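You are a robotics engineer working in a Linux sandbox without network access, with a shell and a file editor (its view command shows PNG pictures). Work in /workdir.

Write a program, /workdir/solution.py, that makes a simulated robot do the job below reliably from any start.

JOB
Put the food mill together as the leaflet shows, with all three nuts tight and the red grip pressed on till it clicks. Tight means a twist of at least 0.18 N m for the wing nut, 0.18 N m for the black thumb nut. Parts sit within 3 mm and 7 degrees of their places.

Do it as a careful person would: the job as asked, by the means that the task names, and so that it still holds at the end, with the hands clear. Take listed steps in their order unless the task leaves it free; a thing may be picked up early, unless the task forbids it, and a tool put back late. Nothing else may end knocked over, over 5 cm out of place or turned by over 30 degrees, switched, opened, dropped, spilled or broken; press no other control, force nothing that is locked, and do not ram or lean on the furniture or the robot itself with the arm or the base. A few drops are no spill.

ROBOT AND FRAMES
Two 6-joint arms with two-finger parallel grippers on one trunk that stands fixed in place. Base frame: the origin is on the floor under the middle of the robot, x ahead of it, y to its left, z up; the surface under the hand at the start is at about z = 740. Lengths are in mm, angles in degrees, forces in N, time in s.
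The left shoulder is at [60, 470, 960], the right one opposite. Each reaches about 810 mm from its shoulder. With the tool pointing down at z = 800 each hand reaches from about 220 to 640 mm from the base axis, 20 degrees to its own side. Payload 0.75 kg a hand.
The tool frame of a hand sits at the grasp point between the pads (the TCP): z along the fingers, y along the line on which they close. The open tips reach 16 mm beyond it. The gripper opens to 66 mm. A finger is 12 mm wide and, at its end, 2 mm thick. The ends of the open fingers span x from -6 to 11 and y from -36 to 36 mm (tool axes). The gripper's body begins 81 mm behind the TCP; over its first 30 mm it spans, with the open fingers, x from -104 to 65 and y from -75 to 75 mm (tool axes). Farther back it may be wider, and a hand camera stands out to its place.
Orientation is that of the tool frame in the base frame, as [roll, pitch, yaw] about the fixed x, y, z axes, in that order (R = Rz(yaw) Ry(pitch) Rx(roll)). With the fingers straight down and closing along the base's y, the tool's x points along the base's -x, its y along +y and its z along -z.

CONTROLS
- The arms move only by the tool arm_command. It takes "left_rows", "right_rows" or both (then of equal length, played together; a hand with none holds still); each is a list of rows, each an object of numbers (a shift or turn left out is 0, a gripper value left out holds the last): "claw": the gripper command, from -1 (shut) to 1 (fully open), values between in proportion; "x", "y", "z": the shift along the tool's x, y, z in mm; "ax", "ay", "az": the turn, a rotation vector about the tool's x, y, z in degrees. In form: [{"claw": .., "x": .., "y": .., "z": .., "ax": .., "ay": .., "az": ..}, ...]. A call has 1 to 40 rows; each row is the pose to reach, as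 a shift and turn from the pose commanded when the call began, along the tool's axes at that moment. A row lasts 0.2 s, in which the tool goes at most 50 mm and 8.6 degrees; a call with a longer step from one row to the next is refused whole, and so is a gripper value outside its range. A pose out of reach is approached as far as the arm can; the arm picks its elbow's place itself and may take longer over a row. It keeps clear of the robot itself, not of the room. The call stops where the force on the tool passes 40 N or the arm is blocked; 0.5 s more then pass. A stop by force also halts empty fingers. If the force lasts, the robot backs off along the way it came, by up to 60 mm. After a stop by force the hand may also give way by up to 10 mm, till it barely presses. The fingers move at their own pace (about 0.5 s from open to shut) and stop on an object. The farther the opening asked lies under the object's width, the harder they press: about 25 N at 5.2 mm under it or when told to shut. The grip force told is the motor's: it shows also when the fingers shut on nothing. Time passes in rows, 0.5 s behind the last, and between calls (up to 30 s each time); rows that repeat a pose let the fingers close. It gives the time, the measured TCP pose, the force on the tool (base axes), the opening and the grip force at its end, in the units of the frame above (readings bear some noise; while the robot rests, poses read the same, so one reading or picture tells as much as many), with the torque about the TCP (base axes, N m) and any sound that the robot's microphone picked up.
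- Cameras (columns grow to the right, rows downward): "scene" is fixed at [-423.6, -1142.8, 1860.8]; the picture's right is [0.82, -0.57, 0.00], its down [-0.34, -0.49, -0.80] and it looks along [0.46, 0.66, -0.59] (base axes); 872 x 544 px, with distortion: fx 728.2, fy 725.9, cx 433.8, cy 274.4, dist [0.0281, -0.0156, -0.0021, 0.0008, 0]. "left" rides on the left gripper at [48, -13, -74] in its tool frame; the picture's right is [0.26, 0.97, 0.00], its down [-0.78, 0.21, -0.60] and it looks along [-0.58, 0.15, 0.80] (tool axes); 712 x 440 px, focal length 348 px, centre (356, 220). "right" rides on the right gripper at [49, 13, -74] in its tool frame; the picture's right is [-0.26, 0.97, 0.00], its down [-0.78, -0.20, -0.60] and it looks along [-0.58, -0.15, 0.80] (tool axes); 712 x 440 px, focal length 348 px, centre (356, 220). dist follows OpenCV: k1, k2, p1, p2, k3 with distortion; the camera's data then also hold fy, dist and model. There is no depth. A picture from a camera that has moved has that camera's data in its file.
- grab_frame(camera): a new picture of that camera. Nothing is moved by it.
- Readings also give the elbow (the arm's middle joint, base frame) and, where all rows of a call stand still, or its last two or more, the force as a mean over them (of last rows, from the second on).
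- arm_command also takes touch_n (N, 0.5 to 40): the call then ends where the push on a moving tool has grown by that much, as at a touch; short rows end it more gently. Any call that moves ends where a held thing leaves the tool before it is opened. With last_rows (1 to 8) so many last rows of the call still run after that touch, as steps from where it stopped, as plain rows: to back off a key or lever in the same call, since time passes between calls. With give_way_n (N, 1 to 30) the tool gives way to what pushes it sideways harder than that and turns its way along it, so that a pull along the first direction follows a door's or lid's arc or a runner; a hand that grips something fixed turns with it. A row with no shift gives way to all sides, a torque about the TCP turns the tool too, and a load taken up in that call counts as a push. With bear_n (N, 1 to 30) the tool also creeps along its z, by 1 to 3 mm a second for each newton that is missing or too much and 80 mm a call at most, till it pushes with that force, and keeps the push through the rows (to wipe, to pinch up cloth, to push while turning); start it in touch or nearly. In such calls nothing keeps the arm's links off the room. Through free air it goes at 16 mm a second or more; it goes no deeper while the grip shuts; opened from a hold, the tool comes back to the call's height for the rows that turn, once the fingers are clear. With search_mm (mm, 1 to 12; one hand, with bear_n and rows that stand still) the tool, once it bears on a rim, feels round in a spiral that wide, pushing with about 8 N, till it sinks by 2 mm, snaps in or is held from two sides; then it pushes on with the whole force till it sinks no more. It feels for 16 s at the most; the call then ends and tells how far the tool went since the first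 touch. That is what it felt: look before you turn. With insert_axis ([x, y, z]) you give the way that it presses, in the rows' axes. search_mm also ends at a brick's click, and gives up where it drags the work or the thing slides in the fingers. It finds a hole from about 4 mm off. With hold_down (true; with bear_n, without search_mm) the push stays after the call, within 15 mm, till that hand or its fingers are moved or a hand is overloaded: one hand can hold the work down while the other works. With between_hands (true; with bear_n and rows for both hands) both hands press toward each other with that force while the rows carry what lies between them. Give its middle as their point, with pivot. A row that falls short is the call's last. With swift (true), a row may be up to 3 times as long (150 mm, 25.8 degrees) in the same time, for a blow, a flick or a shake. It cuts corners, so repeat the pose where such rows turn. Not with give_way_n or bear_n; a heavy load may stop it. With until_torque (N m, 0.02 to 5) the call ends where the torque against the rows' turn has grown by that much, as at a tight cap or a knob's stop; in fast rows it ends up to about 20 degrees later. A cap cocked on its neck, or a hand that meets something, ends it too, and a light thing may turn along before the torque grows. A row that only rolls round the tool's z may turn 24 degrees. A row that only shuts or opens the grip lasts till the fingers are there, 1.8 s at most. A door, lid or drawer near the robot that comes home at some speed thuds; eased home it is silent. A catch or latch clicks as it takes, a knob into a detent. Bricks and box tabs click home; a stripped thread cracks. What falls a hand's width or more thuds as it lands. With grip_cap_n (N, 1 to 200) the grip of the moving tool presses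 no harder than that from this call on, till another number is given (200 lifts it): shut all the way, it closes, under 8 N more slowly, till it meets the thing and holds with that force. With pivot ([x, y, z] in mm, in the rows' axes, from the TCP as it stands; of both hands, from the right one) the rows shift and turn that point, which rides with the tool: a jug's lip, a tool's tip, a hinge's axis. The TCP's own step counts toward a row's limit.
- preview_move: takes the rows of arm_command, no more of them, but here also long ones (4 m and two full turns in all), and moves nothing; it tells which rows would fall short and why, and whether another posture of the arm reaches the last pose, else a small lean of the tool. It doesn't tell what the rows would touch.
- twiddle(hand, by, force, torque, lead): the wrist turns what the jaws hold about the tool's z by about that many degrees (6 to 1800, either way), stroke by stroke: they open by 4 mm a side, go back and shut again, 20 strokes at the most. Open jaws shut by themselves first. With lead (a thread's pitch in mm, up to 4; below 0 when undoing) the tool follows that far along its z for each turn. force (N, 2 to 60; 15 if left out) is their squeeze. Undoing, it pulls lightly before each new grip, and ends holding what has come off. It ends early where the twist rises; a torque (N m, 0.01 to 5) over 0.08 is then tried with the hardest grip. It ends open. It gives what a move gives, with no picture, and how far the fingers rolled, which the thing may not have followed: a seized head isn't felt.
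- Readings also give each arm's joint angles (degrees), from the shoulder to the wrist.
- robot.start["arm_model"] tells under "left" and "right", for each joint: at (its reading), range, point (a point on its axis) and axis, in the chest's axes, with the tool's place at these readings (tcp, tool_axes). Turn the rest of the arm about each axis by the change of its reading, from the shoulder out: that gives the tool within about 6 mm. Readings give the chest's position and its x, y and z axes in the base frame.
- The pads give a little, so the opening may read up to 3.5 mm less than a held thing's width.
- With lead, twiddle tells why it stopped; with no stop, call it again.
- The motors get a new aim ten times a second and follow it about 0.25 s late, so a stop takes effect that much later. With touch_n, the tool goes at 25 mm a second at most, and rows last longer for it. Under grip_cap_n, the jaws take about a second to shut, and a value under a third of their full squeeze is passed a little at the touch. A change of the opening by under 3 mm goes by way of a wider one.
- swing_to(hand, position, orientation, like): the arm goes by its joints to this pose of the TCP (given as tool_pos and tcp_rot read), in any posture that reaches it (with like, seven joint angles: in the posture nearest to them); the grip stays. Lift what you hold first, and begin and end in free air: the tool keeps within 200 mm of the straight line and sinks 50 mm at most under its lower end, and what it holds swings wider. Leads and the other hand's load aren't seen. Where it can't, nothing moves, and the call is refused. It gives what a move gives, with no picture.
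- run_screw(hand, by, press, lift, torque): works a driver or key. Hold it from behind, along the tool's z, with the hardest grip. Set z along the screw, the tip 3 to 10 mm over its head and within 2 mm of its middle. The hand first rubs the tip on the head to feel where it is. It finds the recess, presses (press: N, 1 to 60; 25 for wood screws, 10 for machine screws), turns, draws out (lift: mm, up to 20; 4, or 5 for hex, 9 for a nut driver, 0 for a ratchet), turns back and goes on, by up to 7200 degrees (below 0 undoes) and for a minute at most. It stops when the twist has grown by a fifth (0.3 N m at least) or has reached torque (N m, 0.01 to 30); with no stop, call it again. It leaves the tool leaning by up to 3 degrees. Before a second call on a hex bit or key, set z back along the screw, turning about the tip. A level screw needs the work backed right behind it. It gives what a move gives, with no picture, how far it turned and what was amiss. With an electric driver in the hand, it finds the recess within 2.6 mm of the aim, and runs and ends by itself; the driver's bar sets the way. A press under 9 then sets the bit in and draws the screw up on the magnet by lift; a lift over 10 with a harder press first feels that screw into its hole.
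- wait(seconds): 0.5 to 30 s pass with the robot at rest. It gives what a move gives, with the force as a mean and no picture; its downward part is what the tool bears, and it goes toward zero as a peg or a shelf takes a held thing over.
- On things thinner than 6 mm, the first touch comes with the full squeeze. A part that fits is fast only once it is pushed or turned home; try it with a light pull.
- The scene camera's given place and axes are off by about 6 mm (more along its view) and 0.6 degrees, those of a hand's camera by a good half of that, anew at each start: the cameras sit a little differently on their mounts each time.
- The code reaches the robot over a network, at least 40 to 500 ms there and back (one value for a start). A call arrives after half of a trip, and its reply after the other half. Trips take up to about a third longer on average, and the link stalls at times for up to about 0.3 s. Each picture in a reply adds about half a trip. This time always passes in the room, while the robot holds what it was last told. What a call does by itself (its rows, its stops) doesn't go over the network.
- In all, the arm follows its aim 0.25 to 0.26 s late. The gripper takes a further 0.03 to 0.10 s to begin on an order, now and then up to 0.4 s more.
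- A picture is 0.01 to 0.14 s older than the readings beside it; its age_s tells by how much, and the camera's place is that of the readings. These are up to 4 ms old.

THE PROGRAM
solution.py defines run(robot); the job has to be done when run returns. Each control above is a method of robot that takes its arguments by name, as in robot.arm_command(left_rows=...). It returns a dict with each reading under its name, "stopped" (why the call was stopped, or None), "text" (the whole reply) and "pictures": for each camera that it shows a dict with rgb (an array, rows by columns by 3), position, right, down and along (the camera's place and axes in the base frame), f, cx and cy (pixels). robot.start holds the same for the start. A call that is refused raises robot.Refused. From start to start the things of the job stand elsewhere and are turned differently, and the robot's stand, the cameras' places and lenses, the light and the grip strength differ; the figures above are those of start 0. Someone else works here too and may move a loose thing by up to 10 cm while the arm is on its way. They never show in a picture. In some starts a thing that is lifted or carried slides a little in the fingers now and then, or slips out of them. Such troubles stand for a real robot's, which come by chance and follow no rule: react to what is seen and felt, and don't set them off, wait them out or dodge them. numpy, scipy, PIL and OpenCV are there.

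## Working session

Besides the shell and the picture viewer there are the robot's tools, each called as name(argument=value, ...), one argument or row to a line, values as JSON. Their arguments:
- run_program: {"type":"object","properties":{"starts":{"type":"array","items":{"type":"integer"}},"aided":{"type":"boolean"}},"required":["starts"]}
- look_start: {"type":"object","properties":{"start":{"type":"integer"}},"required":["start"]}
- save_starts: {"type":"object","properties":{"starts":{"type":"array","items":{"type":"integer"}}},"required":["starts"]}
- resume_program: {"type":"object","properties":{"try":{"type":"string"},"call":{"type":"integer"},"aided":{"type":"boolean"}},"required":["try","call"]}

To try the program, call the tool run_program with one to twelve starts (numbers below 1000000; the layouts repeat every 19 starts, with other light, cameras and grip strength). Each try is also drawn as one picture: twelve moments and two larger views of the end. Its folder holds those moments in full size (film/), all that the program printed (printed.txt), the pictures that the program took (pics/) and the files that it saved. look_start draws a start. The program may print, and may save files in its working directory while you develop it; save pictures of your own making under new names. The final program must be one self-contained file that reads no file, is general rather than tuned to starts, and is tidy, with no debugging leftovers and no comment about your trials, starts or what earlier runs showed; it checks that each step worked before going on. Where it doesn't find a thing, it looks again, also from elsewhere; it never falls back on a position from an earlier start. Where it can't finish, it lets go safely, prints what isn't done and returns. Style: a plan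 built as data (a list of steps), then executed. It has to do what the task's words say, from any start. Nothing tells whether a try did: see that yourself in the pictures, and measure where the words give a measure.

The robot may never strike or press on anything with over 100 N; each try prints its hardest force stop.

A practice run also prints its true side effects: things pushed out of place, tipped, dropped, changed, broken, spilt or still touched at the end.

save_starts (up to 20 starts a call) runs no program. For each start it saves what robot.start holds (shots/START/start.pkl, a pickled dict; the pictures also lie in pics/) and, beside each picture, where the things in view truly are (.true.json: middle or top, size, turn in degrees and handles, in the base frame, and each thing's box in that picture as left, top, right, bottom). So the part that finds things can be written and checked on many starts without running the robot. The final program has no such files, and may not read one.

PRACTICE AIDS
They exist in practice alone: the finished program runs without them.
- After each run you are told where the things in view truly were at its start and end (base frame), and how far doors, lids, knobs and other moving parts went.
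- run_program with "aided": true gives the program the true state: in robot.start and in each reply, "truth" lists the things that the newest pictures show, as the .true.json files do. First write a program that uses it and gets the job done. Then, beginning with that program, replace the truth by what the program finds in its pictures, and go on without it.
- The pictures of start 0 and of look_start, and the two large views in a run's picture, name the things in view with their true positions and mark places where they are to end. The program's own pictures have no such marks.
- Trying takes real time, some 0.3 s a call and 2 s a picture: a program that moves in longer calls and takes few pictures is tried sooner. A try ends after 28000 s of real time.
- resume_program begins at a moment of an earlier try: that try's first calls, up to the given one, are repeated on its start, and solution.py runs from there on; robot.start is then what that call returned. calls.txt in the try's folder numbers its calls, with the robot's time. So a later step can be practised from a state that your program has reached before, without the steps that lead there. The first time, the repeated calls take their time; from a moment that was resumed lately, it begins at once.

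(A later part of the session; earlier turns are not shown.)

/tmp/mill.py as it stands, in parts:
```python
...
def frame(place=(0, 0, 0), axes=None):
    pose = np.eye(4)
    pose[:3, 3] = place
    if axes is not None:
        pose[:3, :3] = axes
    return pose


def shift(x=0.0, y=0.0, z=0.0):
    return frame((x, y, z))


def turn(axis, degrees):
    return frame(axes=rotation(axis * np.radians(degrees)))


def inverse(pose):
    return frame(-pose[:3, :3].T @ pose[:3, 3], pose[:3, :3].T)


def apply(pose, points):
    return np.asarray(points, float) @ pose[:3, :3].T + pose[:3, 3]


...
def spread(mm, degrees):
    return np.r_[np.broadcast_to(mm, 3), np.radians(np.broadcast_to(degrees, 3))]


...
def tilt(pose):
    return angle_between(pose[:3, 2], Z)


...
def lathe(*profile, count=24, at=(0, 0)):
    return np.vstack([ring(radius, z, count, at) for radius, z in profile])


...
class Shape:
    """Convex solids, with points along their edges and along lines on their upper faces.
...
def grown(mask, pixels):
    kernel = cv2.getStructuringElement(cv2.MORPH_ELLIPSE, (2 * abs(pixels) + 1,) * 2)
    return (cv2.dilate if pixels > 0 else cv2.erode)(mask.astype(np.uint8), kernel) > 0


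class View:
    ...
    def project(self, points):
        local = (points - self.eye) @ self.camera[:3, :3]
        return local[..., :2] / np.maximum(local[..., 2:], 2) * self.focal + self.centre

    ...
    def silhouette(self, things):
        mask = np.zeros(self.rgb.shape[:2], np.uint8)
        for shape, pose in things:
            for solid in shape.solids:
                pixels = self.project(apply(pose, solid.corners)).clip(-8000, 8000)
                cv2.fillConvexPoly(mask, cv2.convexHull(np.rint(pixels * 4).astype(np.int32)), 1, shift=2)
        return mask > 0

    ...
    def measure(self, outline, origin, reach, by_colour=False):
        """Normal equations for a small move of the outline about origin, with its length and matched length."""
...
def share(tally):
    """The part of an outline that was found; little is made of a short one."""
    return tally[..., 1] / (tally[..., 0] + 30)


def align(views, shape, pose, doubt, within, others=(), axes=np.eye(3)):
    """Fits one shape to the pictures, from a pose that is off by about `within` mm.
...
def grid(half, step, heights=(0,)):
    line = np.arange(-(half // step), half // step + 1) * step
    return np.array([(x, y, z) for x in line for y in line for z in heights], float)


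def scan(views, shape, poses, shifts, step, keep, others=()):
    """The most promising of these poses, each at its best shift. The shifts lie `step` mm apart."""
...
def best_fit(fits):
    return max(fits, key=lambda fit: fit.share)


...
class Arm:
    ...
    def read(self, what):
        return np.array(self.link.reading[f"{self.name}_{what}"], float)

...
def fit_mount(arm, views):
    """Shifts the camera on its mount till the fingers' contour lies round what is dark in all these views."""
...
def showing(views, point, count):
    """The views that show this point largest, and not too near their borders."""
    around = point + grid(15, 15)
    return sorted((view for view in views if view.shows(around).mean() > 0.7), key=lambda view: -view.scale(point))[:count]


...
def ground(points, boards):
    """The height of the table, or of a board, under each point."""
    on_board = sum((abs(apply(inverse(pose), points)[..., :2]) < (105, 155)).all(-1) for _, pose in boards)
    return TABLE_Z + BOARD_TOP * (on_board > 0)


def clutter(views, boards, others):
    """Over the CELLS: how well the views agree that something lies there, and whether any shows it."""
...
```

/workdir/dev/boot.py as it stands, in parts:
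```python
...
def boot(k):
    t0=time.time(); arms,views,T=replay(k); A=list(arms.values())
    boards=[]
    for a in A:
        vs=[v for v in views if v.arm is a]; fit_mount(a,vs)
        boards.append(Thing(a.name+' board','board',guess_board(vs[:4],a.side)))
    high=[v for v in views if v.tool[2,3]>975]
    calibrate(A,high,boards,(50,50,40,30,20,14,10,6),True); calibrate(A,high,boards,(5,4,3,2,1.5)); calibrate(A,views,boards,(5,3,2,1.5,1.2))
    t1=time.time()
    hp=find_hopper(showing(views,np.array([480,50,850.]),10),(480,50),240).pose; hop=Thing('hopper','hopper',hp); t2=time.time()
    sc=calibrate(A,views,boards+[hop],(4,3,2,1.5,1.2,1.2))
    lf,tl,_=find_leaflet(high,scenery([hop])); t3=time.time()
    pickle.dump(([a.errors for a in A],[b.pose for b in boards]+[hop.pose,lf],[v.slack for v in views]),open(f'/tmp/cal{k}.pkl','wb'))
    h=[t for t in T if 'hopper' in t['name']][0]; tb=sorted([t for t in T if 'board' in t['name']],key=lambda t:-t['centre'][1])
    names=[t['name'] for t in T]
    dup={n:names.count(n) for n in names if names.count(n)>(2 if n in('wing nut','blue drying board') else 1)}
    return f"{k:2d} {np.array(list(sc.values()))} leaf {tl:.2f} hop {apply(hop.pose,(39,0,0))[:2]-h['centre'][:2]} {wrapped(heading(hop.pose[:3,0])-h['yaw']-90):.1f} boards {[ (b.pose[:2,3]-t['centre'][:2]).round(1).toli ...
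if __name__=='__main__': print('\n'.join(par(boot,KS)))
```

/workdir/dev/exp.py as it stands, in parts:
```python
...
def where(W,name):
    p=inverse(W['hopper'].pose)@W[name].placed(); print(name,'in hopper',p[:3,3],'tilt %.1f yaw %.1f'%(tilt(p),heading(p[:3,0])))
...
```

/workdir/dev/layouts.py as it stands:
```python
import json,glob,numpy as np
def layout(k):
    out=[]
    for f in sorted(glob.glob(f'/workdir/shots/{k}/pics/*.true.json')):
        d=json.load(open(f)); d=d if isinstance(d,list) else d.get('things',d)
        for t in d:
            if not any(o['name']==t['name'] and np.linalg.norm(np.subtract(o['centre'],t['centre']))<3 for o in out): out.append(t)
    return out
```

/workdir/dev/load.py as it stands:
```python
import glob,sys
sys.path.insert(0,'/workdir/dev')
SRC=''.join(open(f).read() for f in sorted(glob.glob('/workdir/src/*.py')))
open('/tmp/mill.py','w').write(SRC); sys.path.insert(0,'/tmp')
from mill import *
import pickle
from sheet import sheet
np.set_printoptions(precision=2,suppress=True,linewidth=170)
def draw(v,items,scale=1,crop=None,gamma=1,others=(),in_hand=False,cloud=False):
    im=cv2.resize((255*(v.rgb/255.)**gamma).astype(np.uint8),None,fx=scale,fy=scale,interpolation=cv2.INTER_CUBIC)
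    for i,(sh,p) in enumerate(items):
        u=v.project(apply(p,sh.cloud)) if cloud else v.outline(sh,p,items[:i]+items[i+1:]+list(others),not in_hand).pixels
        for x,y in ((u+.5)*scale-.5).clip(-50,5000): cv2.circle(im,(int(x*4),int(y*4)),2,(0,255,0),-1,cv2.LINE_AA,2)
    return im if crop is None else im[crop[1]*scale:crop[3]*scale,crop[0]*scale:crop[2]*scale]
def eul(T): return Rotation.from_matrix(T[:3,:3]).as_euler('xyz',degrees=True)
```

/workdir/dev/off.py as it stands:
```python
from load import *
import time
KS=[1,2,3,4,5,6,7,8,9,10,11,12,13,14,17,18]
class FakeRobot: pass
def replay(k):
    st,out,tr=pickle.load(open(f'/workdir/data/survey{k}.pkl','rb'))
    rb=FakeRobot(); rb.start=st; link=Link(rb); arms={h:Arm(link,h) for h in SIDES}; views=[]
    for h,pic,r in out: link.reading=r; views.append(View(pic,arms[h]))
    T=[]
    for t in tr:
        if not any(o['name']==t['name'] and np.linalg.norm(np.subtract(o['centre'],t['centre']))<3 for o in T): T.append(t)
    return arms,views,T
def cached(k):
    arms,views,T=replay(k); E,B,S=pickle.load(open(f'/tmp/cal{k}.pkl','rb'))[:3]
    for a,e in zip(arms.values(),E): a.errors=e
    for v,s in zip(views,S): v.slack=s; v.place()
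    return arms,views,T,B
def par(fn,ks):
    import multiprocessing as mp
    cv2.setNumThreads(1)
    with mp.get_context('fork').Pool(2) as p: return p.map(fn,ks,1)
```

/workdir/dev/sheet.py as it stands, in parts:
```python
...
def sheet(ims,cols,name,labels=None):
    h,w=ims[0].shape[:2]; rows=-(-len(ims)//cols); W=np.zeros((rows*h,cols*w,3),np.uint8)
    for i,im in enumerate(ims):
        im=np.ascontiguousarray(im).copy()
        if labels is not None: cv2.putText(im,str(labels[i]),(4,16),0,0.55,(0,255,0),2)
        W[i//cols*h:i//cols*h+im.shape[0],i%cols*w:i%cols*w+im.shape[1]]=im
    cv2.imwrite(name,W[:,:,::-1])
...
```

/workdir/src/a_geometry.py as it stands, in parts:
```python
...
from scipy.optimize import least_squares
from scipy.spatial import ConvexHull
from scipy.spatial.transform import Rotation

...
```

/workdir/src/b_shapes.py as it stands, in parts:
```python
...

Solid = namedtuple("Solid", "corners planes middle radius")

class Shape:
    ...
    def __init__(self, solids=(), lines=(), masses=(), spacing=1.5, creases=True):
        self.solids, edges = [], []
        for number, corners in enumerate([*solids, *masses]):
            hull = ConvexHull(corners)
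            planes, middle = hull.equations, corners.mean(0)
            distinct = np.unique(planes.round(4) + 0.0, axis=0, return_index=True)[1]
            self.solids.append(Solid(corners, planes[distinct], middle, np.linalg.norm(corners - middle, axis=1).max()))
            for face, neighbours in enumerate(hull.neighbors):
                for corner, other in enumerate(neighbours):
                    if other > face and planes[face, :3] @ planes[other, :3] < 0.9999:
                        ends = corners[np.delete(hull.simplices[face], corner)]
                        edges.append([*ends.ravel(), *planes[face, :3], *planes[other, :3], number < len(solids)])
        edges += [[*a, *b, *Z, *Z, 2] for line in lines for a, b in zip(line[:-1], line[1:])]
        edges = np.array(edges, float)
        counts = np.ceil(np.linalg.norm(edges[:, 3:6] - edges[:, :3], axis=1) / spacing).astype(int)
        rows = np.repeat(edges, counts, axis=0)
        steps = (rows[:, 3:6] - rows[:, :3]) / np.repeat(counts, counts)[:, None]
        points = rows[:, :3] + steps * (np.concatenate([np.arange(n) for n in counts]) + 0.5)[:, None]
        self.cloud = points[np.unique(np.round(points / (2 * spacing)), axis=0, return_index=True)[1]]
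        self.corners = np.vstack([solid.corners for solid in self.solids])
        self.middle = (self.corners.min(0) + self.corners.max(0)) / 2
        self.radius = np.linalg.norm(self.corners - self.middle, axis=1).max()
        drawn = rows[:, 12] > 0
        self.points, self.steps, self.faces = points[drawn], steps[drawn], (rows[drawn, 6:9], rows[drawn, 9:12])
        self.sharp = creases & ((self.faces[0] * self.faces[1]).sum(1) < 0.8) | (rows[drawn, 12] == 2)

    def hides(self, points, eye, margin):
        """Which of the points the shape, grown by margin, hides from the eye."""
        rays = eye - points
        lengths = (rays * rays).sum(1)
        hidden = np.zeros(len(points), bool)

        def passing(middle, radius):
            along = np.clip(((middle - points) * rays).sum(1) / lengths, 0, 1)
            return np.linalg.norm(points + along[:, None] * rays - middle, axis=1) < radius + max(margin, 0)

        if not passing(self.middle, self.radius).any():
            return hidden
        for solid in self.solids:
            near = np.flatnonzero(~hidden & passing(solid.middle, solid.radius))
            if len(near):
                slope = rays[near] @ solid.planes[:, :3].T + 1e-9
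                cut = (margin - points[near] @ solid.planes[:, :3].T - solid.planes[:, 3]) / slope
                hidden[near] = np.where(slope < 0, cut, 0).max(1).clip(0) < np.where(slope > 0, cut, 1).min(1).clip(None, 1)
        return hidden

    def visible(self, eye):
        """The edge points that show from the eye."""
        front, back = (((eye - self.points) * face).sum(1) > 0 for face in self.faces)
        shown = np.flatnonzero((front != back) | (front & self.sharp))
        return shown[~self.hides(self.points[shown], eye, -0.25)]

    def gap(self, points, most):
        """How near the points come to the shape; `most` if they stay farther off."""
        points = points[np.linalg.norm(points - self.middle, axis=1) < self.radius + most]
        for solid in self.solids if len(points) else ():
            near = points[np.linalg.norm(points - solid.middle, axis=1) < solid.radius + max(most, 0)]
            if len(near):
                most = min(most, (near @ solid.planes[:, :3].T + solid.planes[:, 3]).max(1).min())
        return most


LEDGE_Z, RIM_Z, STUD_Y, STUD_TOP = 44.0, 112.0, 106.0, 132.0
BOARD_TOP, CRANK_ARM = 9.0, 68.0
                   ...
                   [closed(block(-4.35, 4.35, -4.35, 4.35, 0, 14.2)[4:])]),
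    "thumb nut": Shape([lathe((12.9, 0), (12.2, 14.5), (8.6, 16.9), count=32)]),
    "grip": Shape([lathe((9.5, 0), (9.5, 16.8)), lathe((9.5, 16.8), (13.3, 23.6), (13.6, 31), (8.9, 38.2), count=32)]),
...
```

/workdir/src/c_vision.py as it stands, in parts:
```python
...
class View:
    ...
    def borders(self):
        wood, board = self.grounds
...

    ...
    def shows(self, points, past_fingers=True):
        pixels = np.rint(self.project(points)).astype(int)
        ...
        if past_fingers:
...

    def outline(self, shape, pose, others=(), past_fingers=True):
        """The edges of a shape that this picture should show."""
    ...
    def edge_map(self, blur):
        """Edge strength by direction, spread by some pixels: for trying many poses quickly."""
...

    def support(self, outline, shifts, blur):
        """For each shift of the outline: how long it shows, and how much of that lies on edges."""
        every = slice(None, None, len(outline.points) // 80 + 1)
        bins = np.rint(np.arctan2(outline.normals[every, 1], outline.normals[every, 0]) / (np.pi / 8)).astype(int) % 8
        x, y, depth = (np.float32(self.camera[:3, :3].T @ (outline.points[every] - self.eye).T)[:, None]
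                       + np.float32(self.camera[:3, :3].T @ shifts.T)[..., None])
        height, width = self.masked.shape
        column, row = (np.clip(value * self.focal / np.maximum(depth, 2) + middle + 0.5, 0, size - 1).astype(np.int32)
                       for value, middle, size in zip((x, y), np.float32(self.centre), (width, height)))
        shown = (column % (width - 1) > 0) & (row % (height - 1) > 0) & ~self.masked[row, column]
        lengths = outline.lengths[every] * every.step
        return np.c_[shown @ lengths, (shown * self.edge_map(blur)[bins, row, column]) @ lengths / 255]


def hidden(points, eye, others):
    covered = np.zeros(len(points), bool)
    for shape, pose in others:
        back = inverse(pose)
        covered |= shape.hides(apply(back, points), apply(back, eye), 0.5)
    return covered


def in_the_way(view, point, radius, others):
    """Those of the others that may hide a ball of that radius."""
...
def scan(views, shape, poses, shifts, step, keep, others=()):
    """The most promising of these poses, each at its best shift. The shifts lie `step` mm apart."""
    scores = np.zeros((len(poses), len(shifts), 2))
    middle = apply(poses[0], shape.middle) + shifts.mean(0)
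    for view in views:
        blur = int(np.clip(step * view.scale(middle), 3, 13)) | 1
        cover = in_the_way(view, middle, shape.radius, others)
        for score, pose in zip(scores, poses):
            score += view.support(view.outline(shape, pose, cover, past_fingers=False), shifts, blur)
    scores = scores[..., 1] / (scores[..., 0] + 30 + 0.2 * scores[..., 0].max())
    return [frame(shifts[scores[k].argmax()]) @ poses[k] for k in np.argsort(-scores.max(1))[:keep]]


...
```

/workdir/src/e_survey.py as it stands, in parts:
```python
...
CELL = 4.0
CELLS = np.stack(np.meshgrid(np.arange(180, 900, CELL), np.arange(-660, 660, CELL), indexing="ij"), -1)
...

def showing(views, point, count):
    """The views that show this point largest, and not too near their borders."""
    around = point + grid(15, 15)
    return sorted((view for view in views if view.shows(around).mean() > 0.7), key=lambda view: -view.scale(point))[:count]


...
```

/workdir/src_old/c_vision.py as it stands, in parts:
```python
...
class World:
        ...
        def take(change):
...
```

View /tmp/a.png

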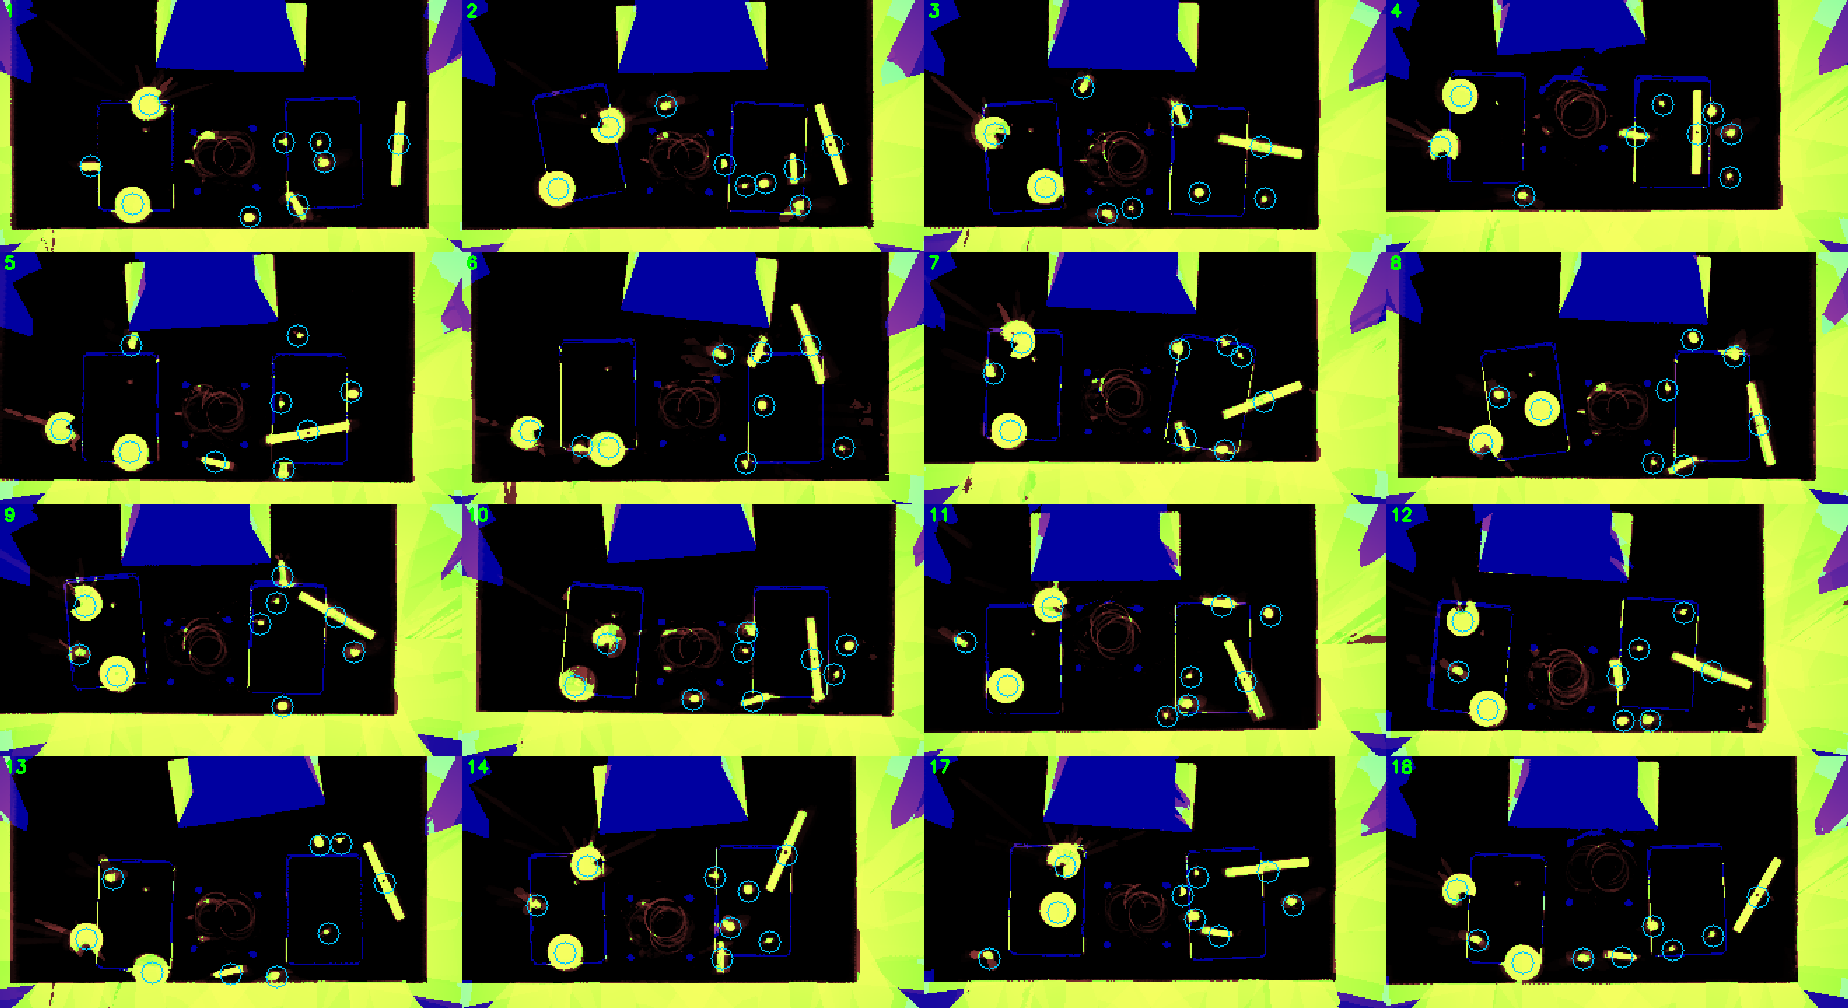

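```bash
cd /workdir
python - <<'E'
import sys; sys.path.insert(0,'/workdir/dev')
from layouts import *
for k in (10,1,2,14): print(k,[(t['name'][-9:],t['centre'],t['tilt'],t['foot_top_z']) for t in layout(k) if not any(w in t['name'] for w in('board','leaf','hopper'))])
print(layout(0)[0])
E
cat > src/f_parts.py <<'E'
# ---------------------------------------------------------------- the parts

Hold = namedtuple("Hold", "height yaw width")
Kind = namedtuple("Kind", "period colour footprint rests holds")

# period: the turn about its axis after which a part looks the same (0: any).  footprint: in mm2.
# rests: the ways it can lie, as (tilt, spin about its axis).  holds: where on its axis the fingers take it.
KINDS = {
    "disc": Kind(0, "steel", 7000, [(0, 0)], [Hold(11, 0, 13.8)]),
    "paddle": Kind(360, "steel", 4500, [(0, 0)] + [(115, spin) for spin in range(0, 360, 60)],
                   [Hold(64, 0, 11.6), Hold(50, 0, 11.6)]),
    "bar": Kind(180, "steel", 4500, [(0, 0)], [Hold(3.9, 0, 22.2)]),
    "crank": Kind(360, "steel", 1100, [(0, 0), (90, 0), (90, 180), (172, 90)], [Hold(7, 0, 19.8)]),
    "grip": Kind(0, "red", 300, [(0, 0), (80, 0), (180, 0)], [Hold(27, 0, 27)]),
    "sleeve": Kind(0, "black", 300, [(0, 0), (90, 0)], [Hold(31, 0, 21.6), Hold(21, 0, 21.6)]),
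    "thumb nut": Kind(0, "black", 300, [(0, 0), (92, 0), (180, 0)], [Hold(7.5, 0, 25.2)]),
    "wing nut": Kind(180, "steel", 60, [(0, 0), (121, 0), (90, 25), (90, -25), (45, 90), (180, 0)],
                     [Hold(4.5, 0, 13.8), Hold(12, 90, 31.4)]),
}
LYING = spread((20, 20, 2), (6, 6, 20))


def laid(shape, pose, place, boards):
    """The pose with the shape's middle over that place, let down on what lies under it."""
    pose = frame(np.r_[place[:2] - apply(pose, shape.middle)[:2], 0]) @ pose
    points = apply(pose, shape.cloud)
    return shift(z=(ground(points, boards) - points[:, 2]).max()) @ pose


def lies(kind, place, boards):
    """The poses in which a part may lie at that place: at rest, or leaning off the edge of a board."""
    shape, (period, _, _, rests, _) = SHAPES[kind], KINDS[kind]
    step = int(np.clip(250 / shape.radius, 3, 15))
    poses = [turn(Z, yaw) @ turn(X, slant) @ turn(Z, spin) for slant, spin in rests
             for yaw in range(0, 360 if slant % 180 else max(period, 1), max(step, 10) if slant else step)]
    for _, board in boards:
        local = apply(inverse(board), [*place[:2], TABLE_Z])[:2]
        beyond = abs(local) - (105, 155)
        for way in np.flatnonzero((abs(beyond) < 0.7 * shape.radius + 5) & (beyond.max() < shape.radius)):
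            edge = np.cross(Z, board[:3, way] * np.sign(local[way]))
            poses += [turn(edge, lean) @ turn(Z, yaw) for lean in (11, 22, 34, 46) if lean * shape.radius < 1700
                      for yaw in range(0, max(period, 1), max(step, 10))]
    return [laid(shape, pose, place, boards) for pose in poses]


def has_colour(views, kind, pose):
    red, dark = [], []
    for view in views:
        inside = view.silhouette([(SHAPES[kind], pose)]) & ~view.masked
        red.append(view.red[inside])
        dark.append(view.rgb[inside].max(1) < 0.45 * np.percentile(view.rgb[::8, ::8].max(2), 75))
    red, dark = (np.concatenate([[False], *values]).mean() for values in (red, dark))
    return {"red": red > 0.5, "black": dark > 0.5, "steel": red < 0.3 and dark < 0.6}[KINDS[kind].colour]


def fit_part(views, kind, cells, boards, others):
    """The best fit of a part whose middle lies over one of these cells; None if it has the wrong colour."""
    shape, place = SHAPES[kind], np.r_[cells.mean(0), TABLE_Z + 10]
    views = showing(views, place, 5)
    if len(views) < 2:
        return None
    step = CELL if shape.radius > 30 else CELL / 2
    places = np.unique(np.round((cells[:, None] + grid(CELL, step)[:, :2]).reshape(-1, 2) / step), axis=0) * step
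    places = places[np.linalg.norm(places - place[:2], axis=1) < max(30, np.ptp(cells, axis=0).max() / 2 - 0.3 * shape.radius)]
    found = scan(views, shape, lies(kind, place, boards), np.c_[places - place[:2], 0 * places[:, 0]], step, 4, others)
    found = [laid(shape, pose, apply(pose, shape.middle), boards) for pose in found] + found[:1]
    fit = best_fit([align(views, shape, pose, LYING, step, others) for pose in found])
    return fit if has_colour(views, kind, fit.pose) else None


def patches(marked, smallest):
    count, labels = cv2.connectedComponents(np.uint8(marked))
    return [CELLS[labels == label] for label in range(1, count) if (labels == label).sum() * CELL ** 2 >= smallest]


def footprint(shape, pose):
    """The CELLS under a shape."""
    mask = np.zeros(CELLS.shape[:2], np.uint8)
    corners = (apply(pose, shape.corners)[:, :2] - CELLS[0, 0]) / CELL
    return cv2.fillConvexPoly(mask, cv2.convexHull(np.int32(np.rint(corners[:, ::-1]))), 1) > 0


E
cat > dev/parts.py <<'E'
from off import *
NM={'disc':'disc','paddle':'paddle','bar':'bridge','crank':'mill crank','grip':'grip','sleeve':'sleeve','thumb nut':'thumb','wing nut':'wing'}
def f(k):
    t0=time.time()
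    arms,views,T,B=cached(k); it=list(zip([SHAPES[n] for n in('board','board','hopper','leaflet')],B))
    o,seen=clutter(views,it[:2],it[2:])
    m=cv2.morphologyEx(np.uint8(o>.5),cv2.MORPH_OPEN,np.ones((2,2)))>0
    n,lab=cv2.connectedComponents(np.uint8(m|~seen)); big=np.bincount(lab.ravel())>2500; big[0]=False
    off=big[lab]&(abs(CELLS[...,1])>560)|(CELLS[...,0]<225)|(CELLS[...,0]>760)
    m&=~off
    h=[t for t in T if 'hopper' in t['name']][0]; d=apply(B[2],(39,0,0))[:2]-h['centre'][:2]
    others=it[2:]; out=f'{k:2d}'; found=[]
    for kind in list(KINDS)+['wing nut']:
        fits=[fit_part(views,kind,c,it[:2],others) for c in patches(m,.5*KINDS[kind].footprint)]
        fits=sorted([x for x in fits if x],key=lambda x:-x.share)
        if not fits: out+=f' | {kind[:5]} NONE'; continue
        fit=fits[0]; others=others+[(SHAPES[kind],fit.pose)]; m&=~grown(footprint(SHAPES[kind],fit.pose),1)
        P=apply(fit.pose,SHAPES[kind].corners); c=(P.min(0)+P.max(0))/2
        t=min([t for t in T if NM[kind] in t['name']],key=lambda t:np.linalg.norm(t['centre']-c),default=None)
        e=np.linalg.norm(c[:2]-d-t['centre'][:2]) if t else -1; dt=tilt(fit.pose)-t['tilt'] if t else 0
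        out+=f" | {kind[:3]} {fit.share*100:.0f}/{fits[1].share*100 if len(fits)>1 else 0:.0f}"+(f' e{e:.0f}' if e>7 else '')+(f' t{dt:.0f}' if abs(dt)>4 else '')
        found.append((kind,fit.pose))
    pickle.dump(found,open(f'/tmp/parts{k}.pkl','wb'))
    return out+f' {time.time()-t0:.0f}s'
if __name__=='__main__': print('\n'.join(par(f,[int(a) for a in sys.argv[1:]] or KS)))
E
cd dev; time timeout 570 python parts.py
```

```text
10 [('ieve disc', [381.0, 336.0, 758.0], 0, [749.0, 768.0]), ('ll paddle', [501.0, 247.0, 800.0], 0, [749.0, 851.0]), ('er sleeve', [341.0, 2.0, 761.0], 0, [740.0, 782.0]), ('ridge bar', [457.0, -338.0, 753.0], 0, [749.0, 757.0]), ('ill crank', [338.0, -170.0, 757.0], 18, [739.0, 776.0]), ('wing nut', [415.0, -403.0, 748.0], 0, [740.0, 757.0]), ('wing nut', [478.0, -141.0, 748.0], 0, [740.0, 757.0]), ('thumb nut', [497.0, -437.0, 748.0], 0, [740.0, 757.0]), ('rank grip', [535.0, -154.0, 759.0], 0, [740.0, 778.0])]
1 [('ieve disc', [318.0, 280.0, 758.0], 0, [749.0, 768.0]), ('ll paddle', [602.0, 234.0, 800.0], 0, [749.0, 851.0]), ('er sleeve', [426.0, 401.0, 751.0], 90, [736.0, 766.0]), ('ridge bar', [488.0, -478.0, 744.0], 0, [740.0, 748.0]), ('ill crank', [312.0, -192.0, 761.0], 0, [748.0, 773.0]), ('wing nut', [494.0, -152.0, 752.0], 48, [734.0, 770.0]), ('wing nut', [492.0, -255.0, 757.0], 0, [749.0, 766.0]), ('thumb nut', [280.0, -54.0, 748.0], 0, [740.0, 757.0]), ('rank grip', [436.0, -267.0, 768.0], 0, [749.0, 787.0])]
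2 [('ieve disc', [363.0, 384.0, 758.0], 0, [749.0, 768.0]), ('ll paddle', [538.0, 241.0, 800.0], 0, [749.0, 851.0]), ('er sleeve', [598.0, 76.0, 761.0], 0, [740.0, 782.0]), ('ridge bar', [486.0, -397.0, 744.0], 0, [740.0, 748.0]), ('ill crank', [418.0, -290.0, 761.0], 0, [749.0, 773.0]), ('wing nut', [431.0, -91.0, 746.0], 122, [736.0, 757.0]), ('wing nut', [368.0, -150.0, 757.0], 0, [749.0, 766.0]), ('thumb nut', [376.0, -207.0, 757.0], 0, [749.0, 766.0]), ('rank grip', [314.0, -307.0, 768.0], 0, [749.0, 787.0])]
14 [('ieve disc', [337.0, 364.0, 758.0], 0, [749.0, 768.0]), ('ll paddle', [586.0, 300.0, 800.0], 0, [749.0, 851.0]), ('er sleeve', [472.0, 446.0, 770.0], 0, [749.0, 791.0]), ('ridge bar', [619.0, -267.0, 753.0], 0, [749.0, 757.0]), ('ill crank', [321.0, -83.0, 759.0], 10, [740.0, 779.0]), ('wing nut', [369.0, -218.0, 757.0], 0, [749.0, 766.0]), ('wing nut', [552.0, -61.0, 752.0], 49, [735.0, 770.0]), ('thumb nut', [515.0, -159.0, 757.0], 0, [749.0, 766.0]), ('rank grip', [408.0, -108.0, 768.0], 0, [749.0, 787.0])]
{'name': 'food mill hopper', 'centre': [420.0, 100.0, 806.0], 'size': [236.0, 272.0, 132.0], 'yaw': -93.0, 'tilt': 0, 'foot_top_z': [740.0, 872.0], 'box': [191, 0, 537, 254]}
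real	9m30.010s
user	0m0.634s
sys	0m0.053s
```

```bash
cd /workdir/dev; pkill -f parts.py; cat > /tmp/t.py <<'E'
import sys; sys.path.insert(0,'/workdir/dev')
from parts import *
import cProfile,pstats
pr=cProfile.Profile(); pr.enable(); print(f(1)); pr.disable(); pstats.Stats(pr).sort_stats('cumtime').print_stats(16)
E
timeout 300 python /tmp/t.py | cut -c1-170 | grep -v '^$'
```

```text
 1 | dis 78/31 | pad 74/17 | bar 86/0 | cra 77/22 | gri 82/0 | sle 73/39 | thu 76/26 | win 65/57 | win 57/33 146s
         53474046 function calls (53474038 primitive calls) in 145.475 seconds
   Ordered by: cumulative time
   List reduced from 340 to 16 due to restriction <16>
   ncalls  tottime  percall  cumtime  percall filename:lineno(function)
        1    0.003    0.003  145.515  145.515 /workdir/dev/parts.py:3(f)
       92    0.020    0.000  144.338    1.569 /tmp/mill.py:977(fit_part)
       92    0.411    0.004  111.212    1.209 /tmp/mill.py:558(scan)
    63127    2.445    0.000   79.715    0.001 /tmp/mill.py:434(outline)
   115940   13.854    0.000   63.769    0.001 /tmp/mill.py:231(hides)
    47217   38.647    0.001   50.098    0.001 /tmp/mill.py:497(support)
  1198463   14.215    0.000   37.325    0.000 /tmp/mill.py:237(passing)
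    63127    0.240    0.000   36.653    0.001 /tmp/mill.py:511(hidden)
    63127    0.976    0.000   32.909    0.001 /tmp/mill.py:251(visible)
      452    0.206    0.000   30.753    0.068 /tmp/mill.py:534(align)
  3742628   21.226    0.000   21.226    0.000 {method 'reduce' of 'numpy.ufunc' objects}
    15910    1.033    0.000    9.886    0.001 /tmp/mill.py:469(measure)
  1470918    0.662    0.000    9.197    0.000 {method 'sum' of 'numpy.ndarray' objects}
   141651    5.837    0.000    8.286    0.000 /tmp/mill.py:504(<genexpr>)
```

```bash
cd /workdir; python - <<'E'
p='src/b_shapes.py'; s=open(p).read()
i=s.index('    def hides('); j=s.index('    def visible(')
s=s[:i]+'''    def hides(self, points, eye, margin):
        """Which of the points the shape, grown by margin, hides from the eye."""
        rays, offsets = points - eye, self.middles - eye
        lengths, towards = (rays * rays).sum(1), offsets @ rays.T
        along = np.clip(towards / lengths, 0, 1)
        passing = ((offsets * offsets).sum(1)[:, None] + along * (along * lengths - 2 * towards)
                   < (self.radii[:, None] + max(margin, 0)) ** 2)
        covered = np.zeros(len(points), bool)
        for number in np.flatnonzero(passing.any(1)):
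            planes, near = self.solids[number].planes, passing[number]
            slope = planes[:, :3] @ rays[near].T + 1e-9
            cut = (margin - planes[:, :3] @ eye - planes[:, 3])[:, None] / slope
            covered[near] |= np.where(slope < 0, cut, 0).max(0) < np.where(slope > 0, cut, 1).min(0).clip(None, 1)
        return covered

'''+s[j:]
i=s.index('    def gap('); j=s.index('LEDGE_Z, RIM_Z')
s=s[:i]+'''    def gap(self, points, most):
        """How near the points come to the shape; `most` if they stay farther off."""
        points = points[((points > self.corners.min(0) - most) & (points < self.corners.max(0) + most)).all(1)]
        passing = cdist(self.middles, points) < self.radii[:, None] + max(most, 0)
        for number in np.flatnonzero(passing.any(1)):
            planes = self.solids[number].planes
            most = min(most, (planes[:, :3] @ points[passing[number]].T + planes[:, 3:]).max(0).min())
        return most


'''+s[j:]
s=s.replace('Solid = namedtuple("Solid", "corners planes middle radius")','Solid = namedtuple("Solid", "corners planes")')
s=s.replace("planes, middle = hull.equations, corners.mean(0)","planes = hull.equations")
s=s.replace("self.solids.append(Solid(corners, planes[distinct], middle, np.linalg.norm(corners - middle, axis=1).max()))","self.solids.append(Solid(corners, planes[distinct]))")
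s=s.replace("        self.middle = (self.corners","        self.middles = np.array([solid.corners.mean(0) for solid in self.solids])\n        self.radii = np.array([cdist([middle], solid.corners).max() for middle, solid in zip(self.middles, self.solids)])\n        self.middle = (self.corners")
s=s.replace("self.radius = np.linalg.norm(self.corners - self.middle, axis=1).max()","self.radius = cdist([self.middle], self.corners).max()")
open(p,'w').write(s)
p='src/a_geometry.py'; s=open(p).read()
s=s.replace("from scipy.spatial import ConvexHull","from scipy.spatial import ConvexHull\nfrom scipy.spatial.distance import cdist")
open(p,'w').write(s)
p='src/c_vision.py'; s=open(p).read()
i=s.index('    def support('); j=s.index('def hidden(')
s=s[:i]+'''    def support(self, outline, shifts, edges):
        """For each shift of the outline: how long it shows, and how much of that lies on the edges of an edge map."""
        every = slice(None, None, len(outline.points) // 70 + 1)
        bins = np.rint(np.arctan2(outline.normals[every, 1], outline.normals[every, 0]) / (np.pi / 8)).astype(int) % 8
        x, y, depth = (np.float32(self.camera[:3, :3].T @ (outline.points[every] - self.eye).T)[:, None]
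                       + np.float32(self.camera[:3, :3].T @ shifts.T)[..., None])
        height, width = self.masked.shape
        scale = np.float32(self.focal) / np.maximum(depth, 2)
        column, row = ((value * scale + np.float32(middle + 0.5)).clip(0, size - 1).astype(np.int32)
                       for value, middle, size in zip((x, y), self.centre, (width, height)))
        found = edges.take(np.int32(bins) * height * width + row * width + column)
        lengths = np.float32(outline.lengths[every] * every.step)
        return np.c_[np.float32(found > 0) @ lengths, np.float32(found) @ lengths / 255]


'''+s[j:]
s=s.replace('''        cover = in_the_way(view, middle, shape.radius, others)
        for score, pose in zip(scores, poses):
            score += view.support(view.outline(shape, pose, cover, past_fingers=False), shifts, blur)''','''        shown = np.pad(~(view.masked | view.silhouette(in_the_way(view, middle, 0, others)))[1:-1, 1:-1], 1)
        edges = np.maximum(view.edge_map(blur), 1) * shown
        for score, pose in zip(scores, poses):
            score += view.support(view.outline(shape, pose, past_fingers=False), shifts, edges)''')
s=s.replace("view.silhouette(in_the_way(view, middle, 0, others))","view.silhouette(cover)").replace("        shown = np.pad(~(view.masked","        cover = [(other, pose) for other, pose in others if hidden(middle + grid(30, 10), view.eye, [(other, pose)]).any()]\n        shown = np.pad(~(view.masked")
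open(p,'w').write(s)
p='src/f_parts.py'; s=open(p).read()
s=s.replace("found = scan(views, shape,","found = scan(views[:3], shape,").replace("showing(views, place, 5)","showing(views, place, 4, others)").replace("step, 4, others)","step, 3, others)")
open(p,'w').write(s)
p='src/e_survey.py'; s=open(p).read()
s=s.replace('''def showing(views, point, count):
    """The views that show this point largest, and not too near their borders."""
    around = point + grid(15, 15)
    return sorted((view for view in views if view.shows(around).mean() > 0.7), key=lambda view: -view.scale(point))[:count]''','''def showing(views, point, count, others=()):
    """The views that show what lies round this point, the nearest first."""
    around = point + grid(15, 15)
    views = [view for view in views if (view.shows(around) & ~hidden(around, view.eye, others)).mean() > 0.7]
    return sorted(views, key=lambda view: np.linalg.norm(view.eye - point))[:count]''')
s+='''def table_top(bare, leaflet):
    """The CELLS of the table, but for those under and behind the leaflet."""
    rows, columns = (np.flatnonzero(bare.sum(axis) * CELL > 150) for axis in (1, 0))
    top = np.zeros(bare.shape, bool)
    top[rows[0] + 1:rows[-1], columns[0] + 2:columns[-1] - 1] = True
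    local = apply(inverse(leaflet), np.dstack([CELLS, np.zeros(bare.shape)]))
    return top & ((local[..., 0] < -4) | (abs(local[..., 1]) > 235))


'''
open(p,'w').write(s)
p='dev/parts.py'; s=open(p).read()
i=s.index("    n,lab="); j=s.index("    h=[t")
s=s[:i]+"    m&=table_top(seen&(o<.3),B[3])\n"+s[j:]
s=s.replace("fits=[fit_part(views,kind,c,it[:2],others) for c in patches(m,.5*KINDS[kind].footprint)]","""fits=[]; A=KINDS[kind].footprint
        for c in sorted(patches(m,.5*A),key=lambda c:abs(np.log(len(c)*16/A))):
            fits.append(fit_part(views,kind,c,it[:2],others)); N+=1
            if fits[-1] and fits[-1].share>.62: break""").replace("found=[]","found=[]; N=0").replace("s'\n","s {N}'\n")
s=s.replace("if __name__=='__main__': print('\\n'.join(par(f,[int(a) for a in sys.argv[1:]] or KS)))","def g(k): print(f(k),flush=True)\nif __name__=='__main__': par(g,[int(a) for a in sys.argv[1:]] or KS)")
open(p,'w').write(s)
p='src/f_parts.py'; s=open(p).read()
s=s.replace('"steel", 7000','"steel", 7800').replace('360, "steel", 4500','360, "steel", 6000').replace('180, "steel", 4500','180, "steel", 5400').replace('"steel", 1100','"steel", 1600').replace('"red", 300','"red", 550').replace('"sleeve": Kind(0, "black", 300','"sleeve": Kind(0, "black", 480').replace('"black", 300','"black", 600').replace('"steel", 60,','"steel", 220,')
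open(p,'w').write(s)
E
cd dev; export OMP_NUM_THREADS=1 OPENBLAS_NUM_THREADS=1; time timeout 570 python parts.py
```

```text
 1 | dis 80/0 | pad 74/18 | bar 86/0 | cra 76/0 | gri 80/0 | sle 72/24 | thu 75/0 | win 63/20 | win 57/21 10s 23
 2 | dis 80/0 | pad 76/16 | bar 75/0 | cra 84/0 | gri 77/0 | sle 91/15 | thu 84/16 | win 73/21 | win 64/21 10s 28
 4 | dis 80/0 | pad 63/23 e17 | bar 92/0 | cra 63/0 | gri 65/0 | sle 82/0 | thu 61/0 | win 58/53 | win 53/14 9s 20
 3 | dis 82/0 | pad 68/11 | bar 78/0 | cra 73/0 | gri 74/0 | sle 81/0 | thu 70/0 | win 63/52 | win 52/21 10s 24
 5 | dis 62/0 | pad 65/18 | bar 79/0 | cra 69/0 | gri 68/0 | sle 71/0 | thu 51/13 t19 | win 61/53 | win 53/19 10s 27
 6 | dis 76/0 | pad 65/18 | bar 62/0 | cra 58/22 | gri 58/0 | sle 71/10 | thu 75/0 | win 61/59 | win 59/25 14s 41
 7 | dis 83/0 | pad 76/21 | bar 78/0 t6 | cra 77/0 | gri 80/0 | sle 86/35 | thu 70/0 | win 70/12 | win 66/13 10s 22
 8 | dis 90/0 | pad 72/0 e9 | bar 88/0 | cra 73/27 t-4 | gri 82/0 | sle 85/0 | thu 83/0 | win 72/15 | win 68/15 7s 18
 9 | dis 83/0 | pad 78/18 | bar 85/0 | cra 64/0 | gri 84/0 | sle 86/0 | thu 76/0 | win 64/0 | win 66/0 7s 11
11 | dis 80/0 | pad 71/19 | bar 90/0 | cra 82/0 | gri 78/0 | sle 75/0 | thu 79/0 | win 70/0 | win 68/20 8s 19
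10 | dis 68/0 | pad 72/19 | bar 82/0 | cra 69/0 | gri 75/0 | sle 72/0 | thu 61/0 | win 58/52 | win 52/19 14s 33
12 | dis 85/0 | pad 78/18 | bar 86/0 | cra 64/0 t4 | gri 76/0 | sle 86/0 | thu 71/0 | win 68/0 | win 66/0 7s 12
13 | dis 72/0 | pad 62/16 e7 | bar 87/0 | cra 76/0 | gri 79/0 | sle 86/0 | thu 85/0 t175 | win 71/0 | win 68/24 9s 17
14 | dis 85/0 | pad 67/18 | bar 69/0 t6 | cra 72/0 | gri 77/0 | sle 82/16 | thu 75/0 | win 65/12 | win 53/18 11s 29
17 | dis 85/0 | pad 71/22 | bar 83/0 | cra 81/0 | gri 84/0 | sle 81/0 | thu 76/0 | win 68/24 | win 56/24 12s 31
18 | dis 75/0 | pad 66/13 e8 | bar 83/0 | cra 75/0 | gri 77/0 | sle 85/0 | thu 75/0 | win 66/0 | win 67/0 6s 11
real	1m18.916s
user	2m25.657s
sys	0m2.243s
```

```bash
cd /workdir/dev; cat > /tmp/t.py <<'E'
import sys; sys.path.insert(0,'/workdir/dev')
from off import *
def crop(v,kind,p,over,size=230):
    c=v.project(apply(p,SHAPES[kind].middle)); s=v.scale(p[:3,3]); z=size/(2.6*SHAPES[kind].radius*s)
    M=np.array([[z,0,size/2-z*c[0]],[0,z,size/2-z*c[1]]]); im=cv2.warpAffine((255*(v.rgb/255.)**.55).astype(np.uint8),M,(size,size),flags=cv2.INTER_CUBIC)
    if over:
        for x,y in v.outline(SHAPES[kind],p).pixels@M[:,:2].T+M[:,2]: cv2.circle(im,(int(x*4),int(y*4)),3,(0,255,0),-1,cv2.LINE_AA,2)
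    return im
ims=[]
for k,kind in ((13,'thumb nut'),(5,'thumb nut'),(2,'thumb nut'),(2,'wing nut'),(9,'wing nut')):
    arms,views,T,B=cached(k); P=pickle.load(open(f'/tmp/parts{k}.pkl','rb')); p=[q for n,q in P if n==kind][-1]
    for v in showing(views,p[:3,3],4,[(SHAPES['hopper'],B[2])]): ims+=[crop(v,kind,p,0),crop(v,kind,p,1)]
sheet(ims,8,'/tmp/a.png')
E
python /tmp/t.py; ls ../runs/020_start0 ../runs/016_start0
```

```text
../runs/016_start0:
calls.txt
film
film.png
pics
printed.txt
s6.pkl
s7.pkl
snap0.png
snap1.png
snap2.png
snap3.png
snap4.png
snap5.png
snap6.png
solution.py

../runs/020_start0:
calls.txt
film
film.png
pics
printed.txt
s11.pkl
s12.pkl
snap0.png
snap1.png
snap10.png
snap11.png
snap2.png
snap3.png
snap4.png
snap5.png
snap6.png
snap7.png
snap8.png
snap9.png
solution.py
```

View /tmp/a.png

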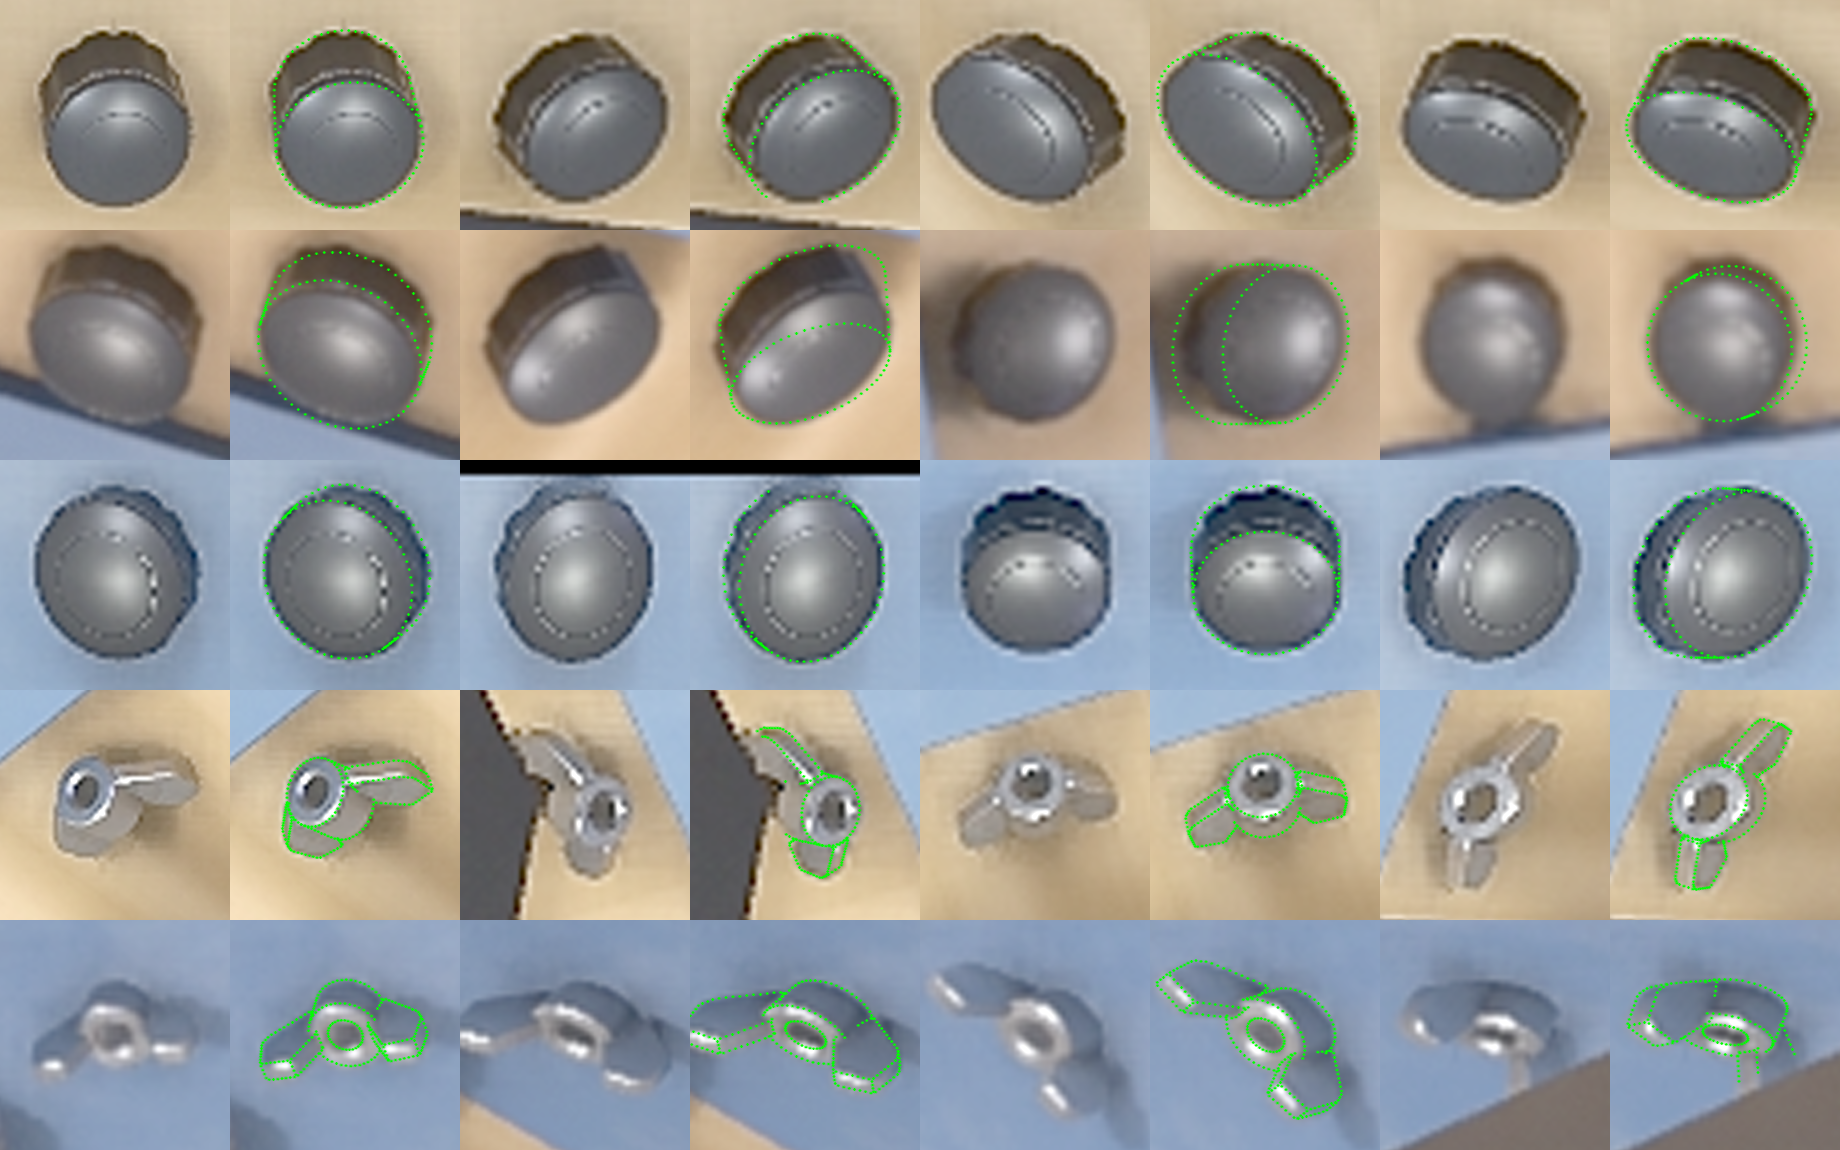

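```bash
cd /workdir/dev; export OMP_NUM_THREADS=1 OPENBLAS_NUM_THREADS=1; cat > /tmp/t.py <<'E'
import sys; sys.path.insert(0,'/workdir/dev')
from off import *
D=[]
for k in (13,2,8,11,17,9):
    arms,views,T,B=cached(k); P=pickle.load(open(f'/tmp/parts{k}.pkl','rb')); p=[q for n,q in P if n=='thumb nut'][-1]
    p=laid(SHAPES['thumb nut'],np.eye(4),apply(p,(0,0,8.4)),[(0,B[0]),(0,B[1])])
    D.append((showing(views,p[:3,3],5,[(SHAPES['hopper'],B[2])]),p))
def mk(x): return Shape([lathe((x[0],0),(x[0],x[1]),count=32),lathe((x[2],x[1]),(x[2],x[3]),(x[4],16.9),count=32)])
def sc(x):
    s=mk(x); out=[]
    for vs,p in D:
        f=align(vs,s,p,spread((5,5,.3),(.5,.5,5)),1)
        out.append(share(sum(v.measure(v.outline(s,f.pose),p[:3,3],.7)[2] for v in vs)))
    return np.mean(out)
x=np.array([12.8,12.8,12.2,14.5,8.4]); b=sc(x); print(b)
for it in range(3):
    for i in range(5):
        for d in (.5,-.5,.2,-.2):
            y=x.copy(); y[i]+=d*(2 if i in(1,3,4) else 1)
            if y[3]<=y[1]+.2: continue
            s=sc(y)
            if s>b: b,x=s,y
    print(x,b)
E
timeout 500 python /tmp/t.py
```

```text
0.752891109758495
[12.5 14.2 12.4 14.5  7. ] 0.8423682850797144
[12.3 14.2 12.4 14.5  6.4] 0.8517899796003837
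[12.3 14.2 12.4 14.5  6.4] 0.8517899796003837
```

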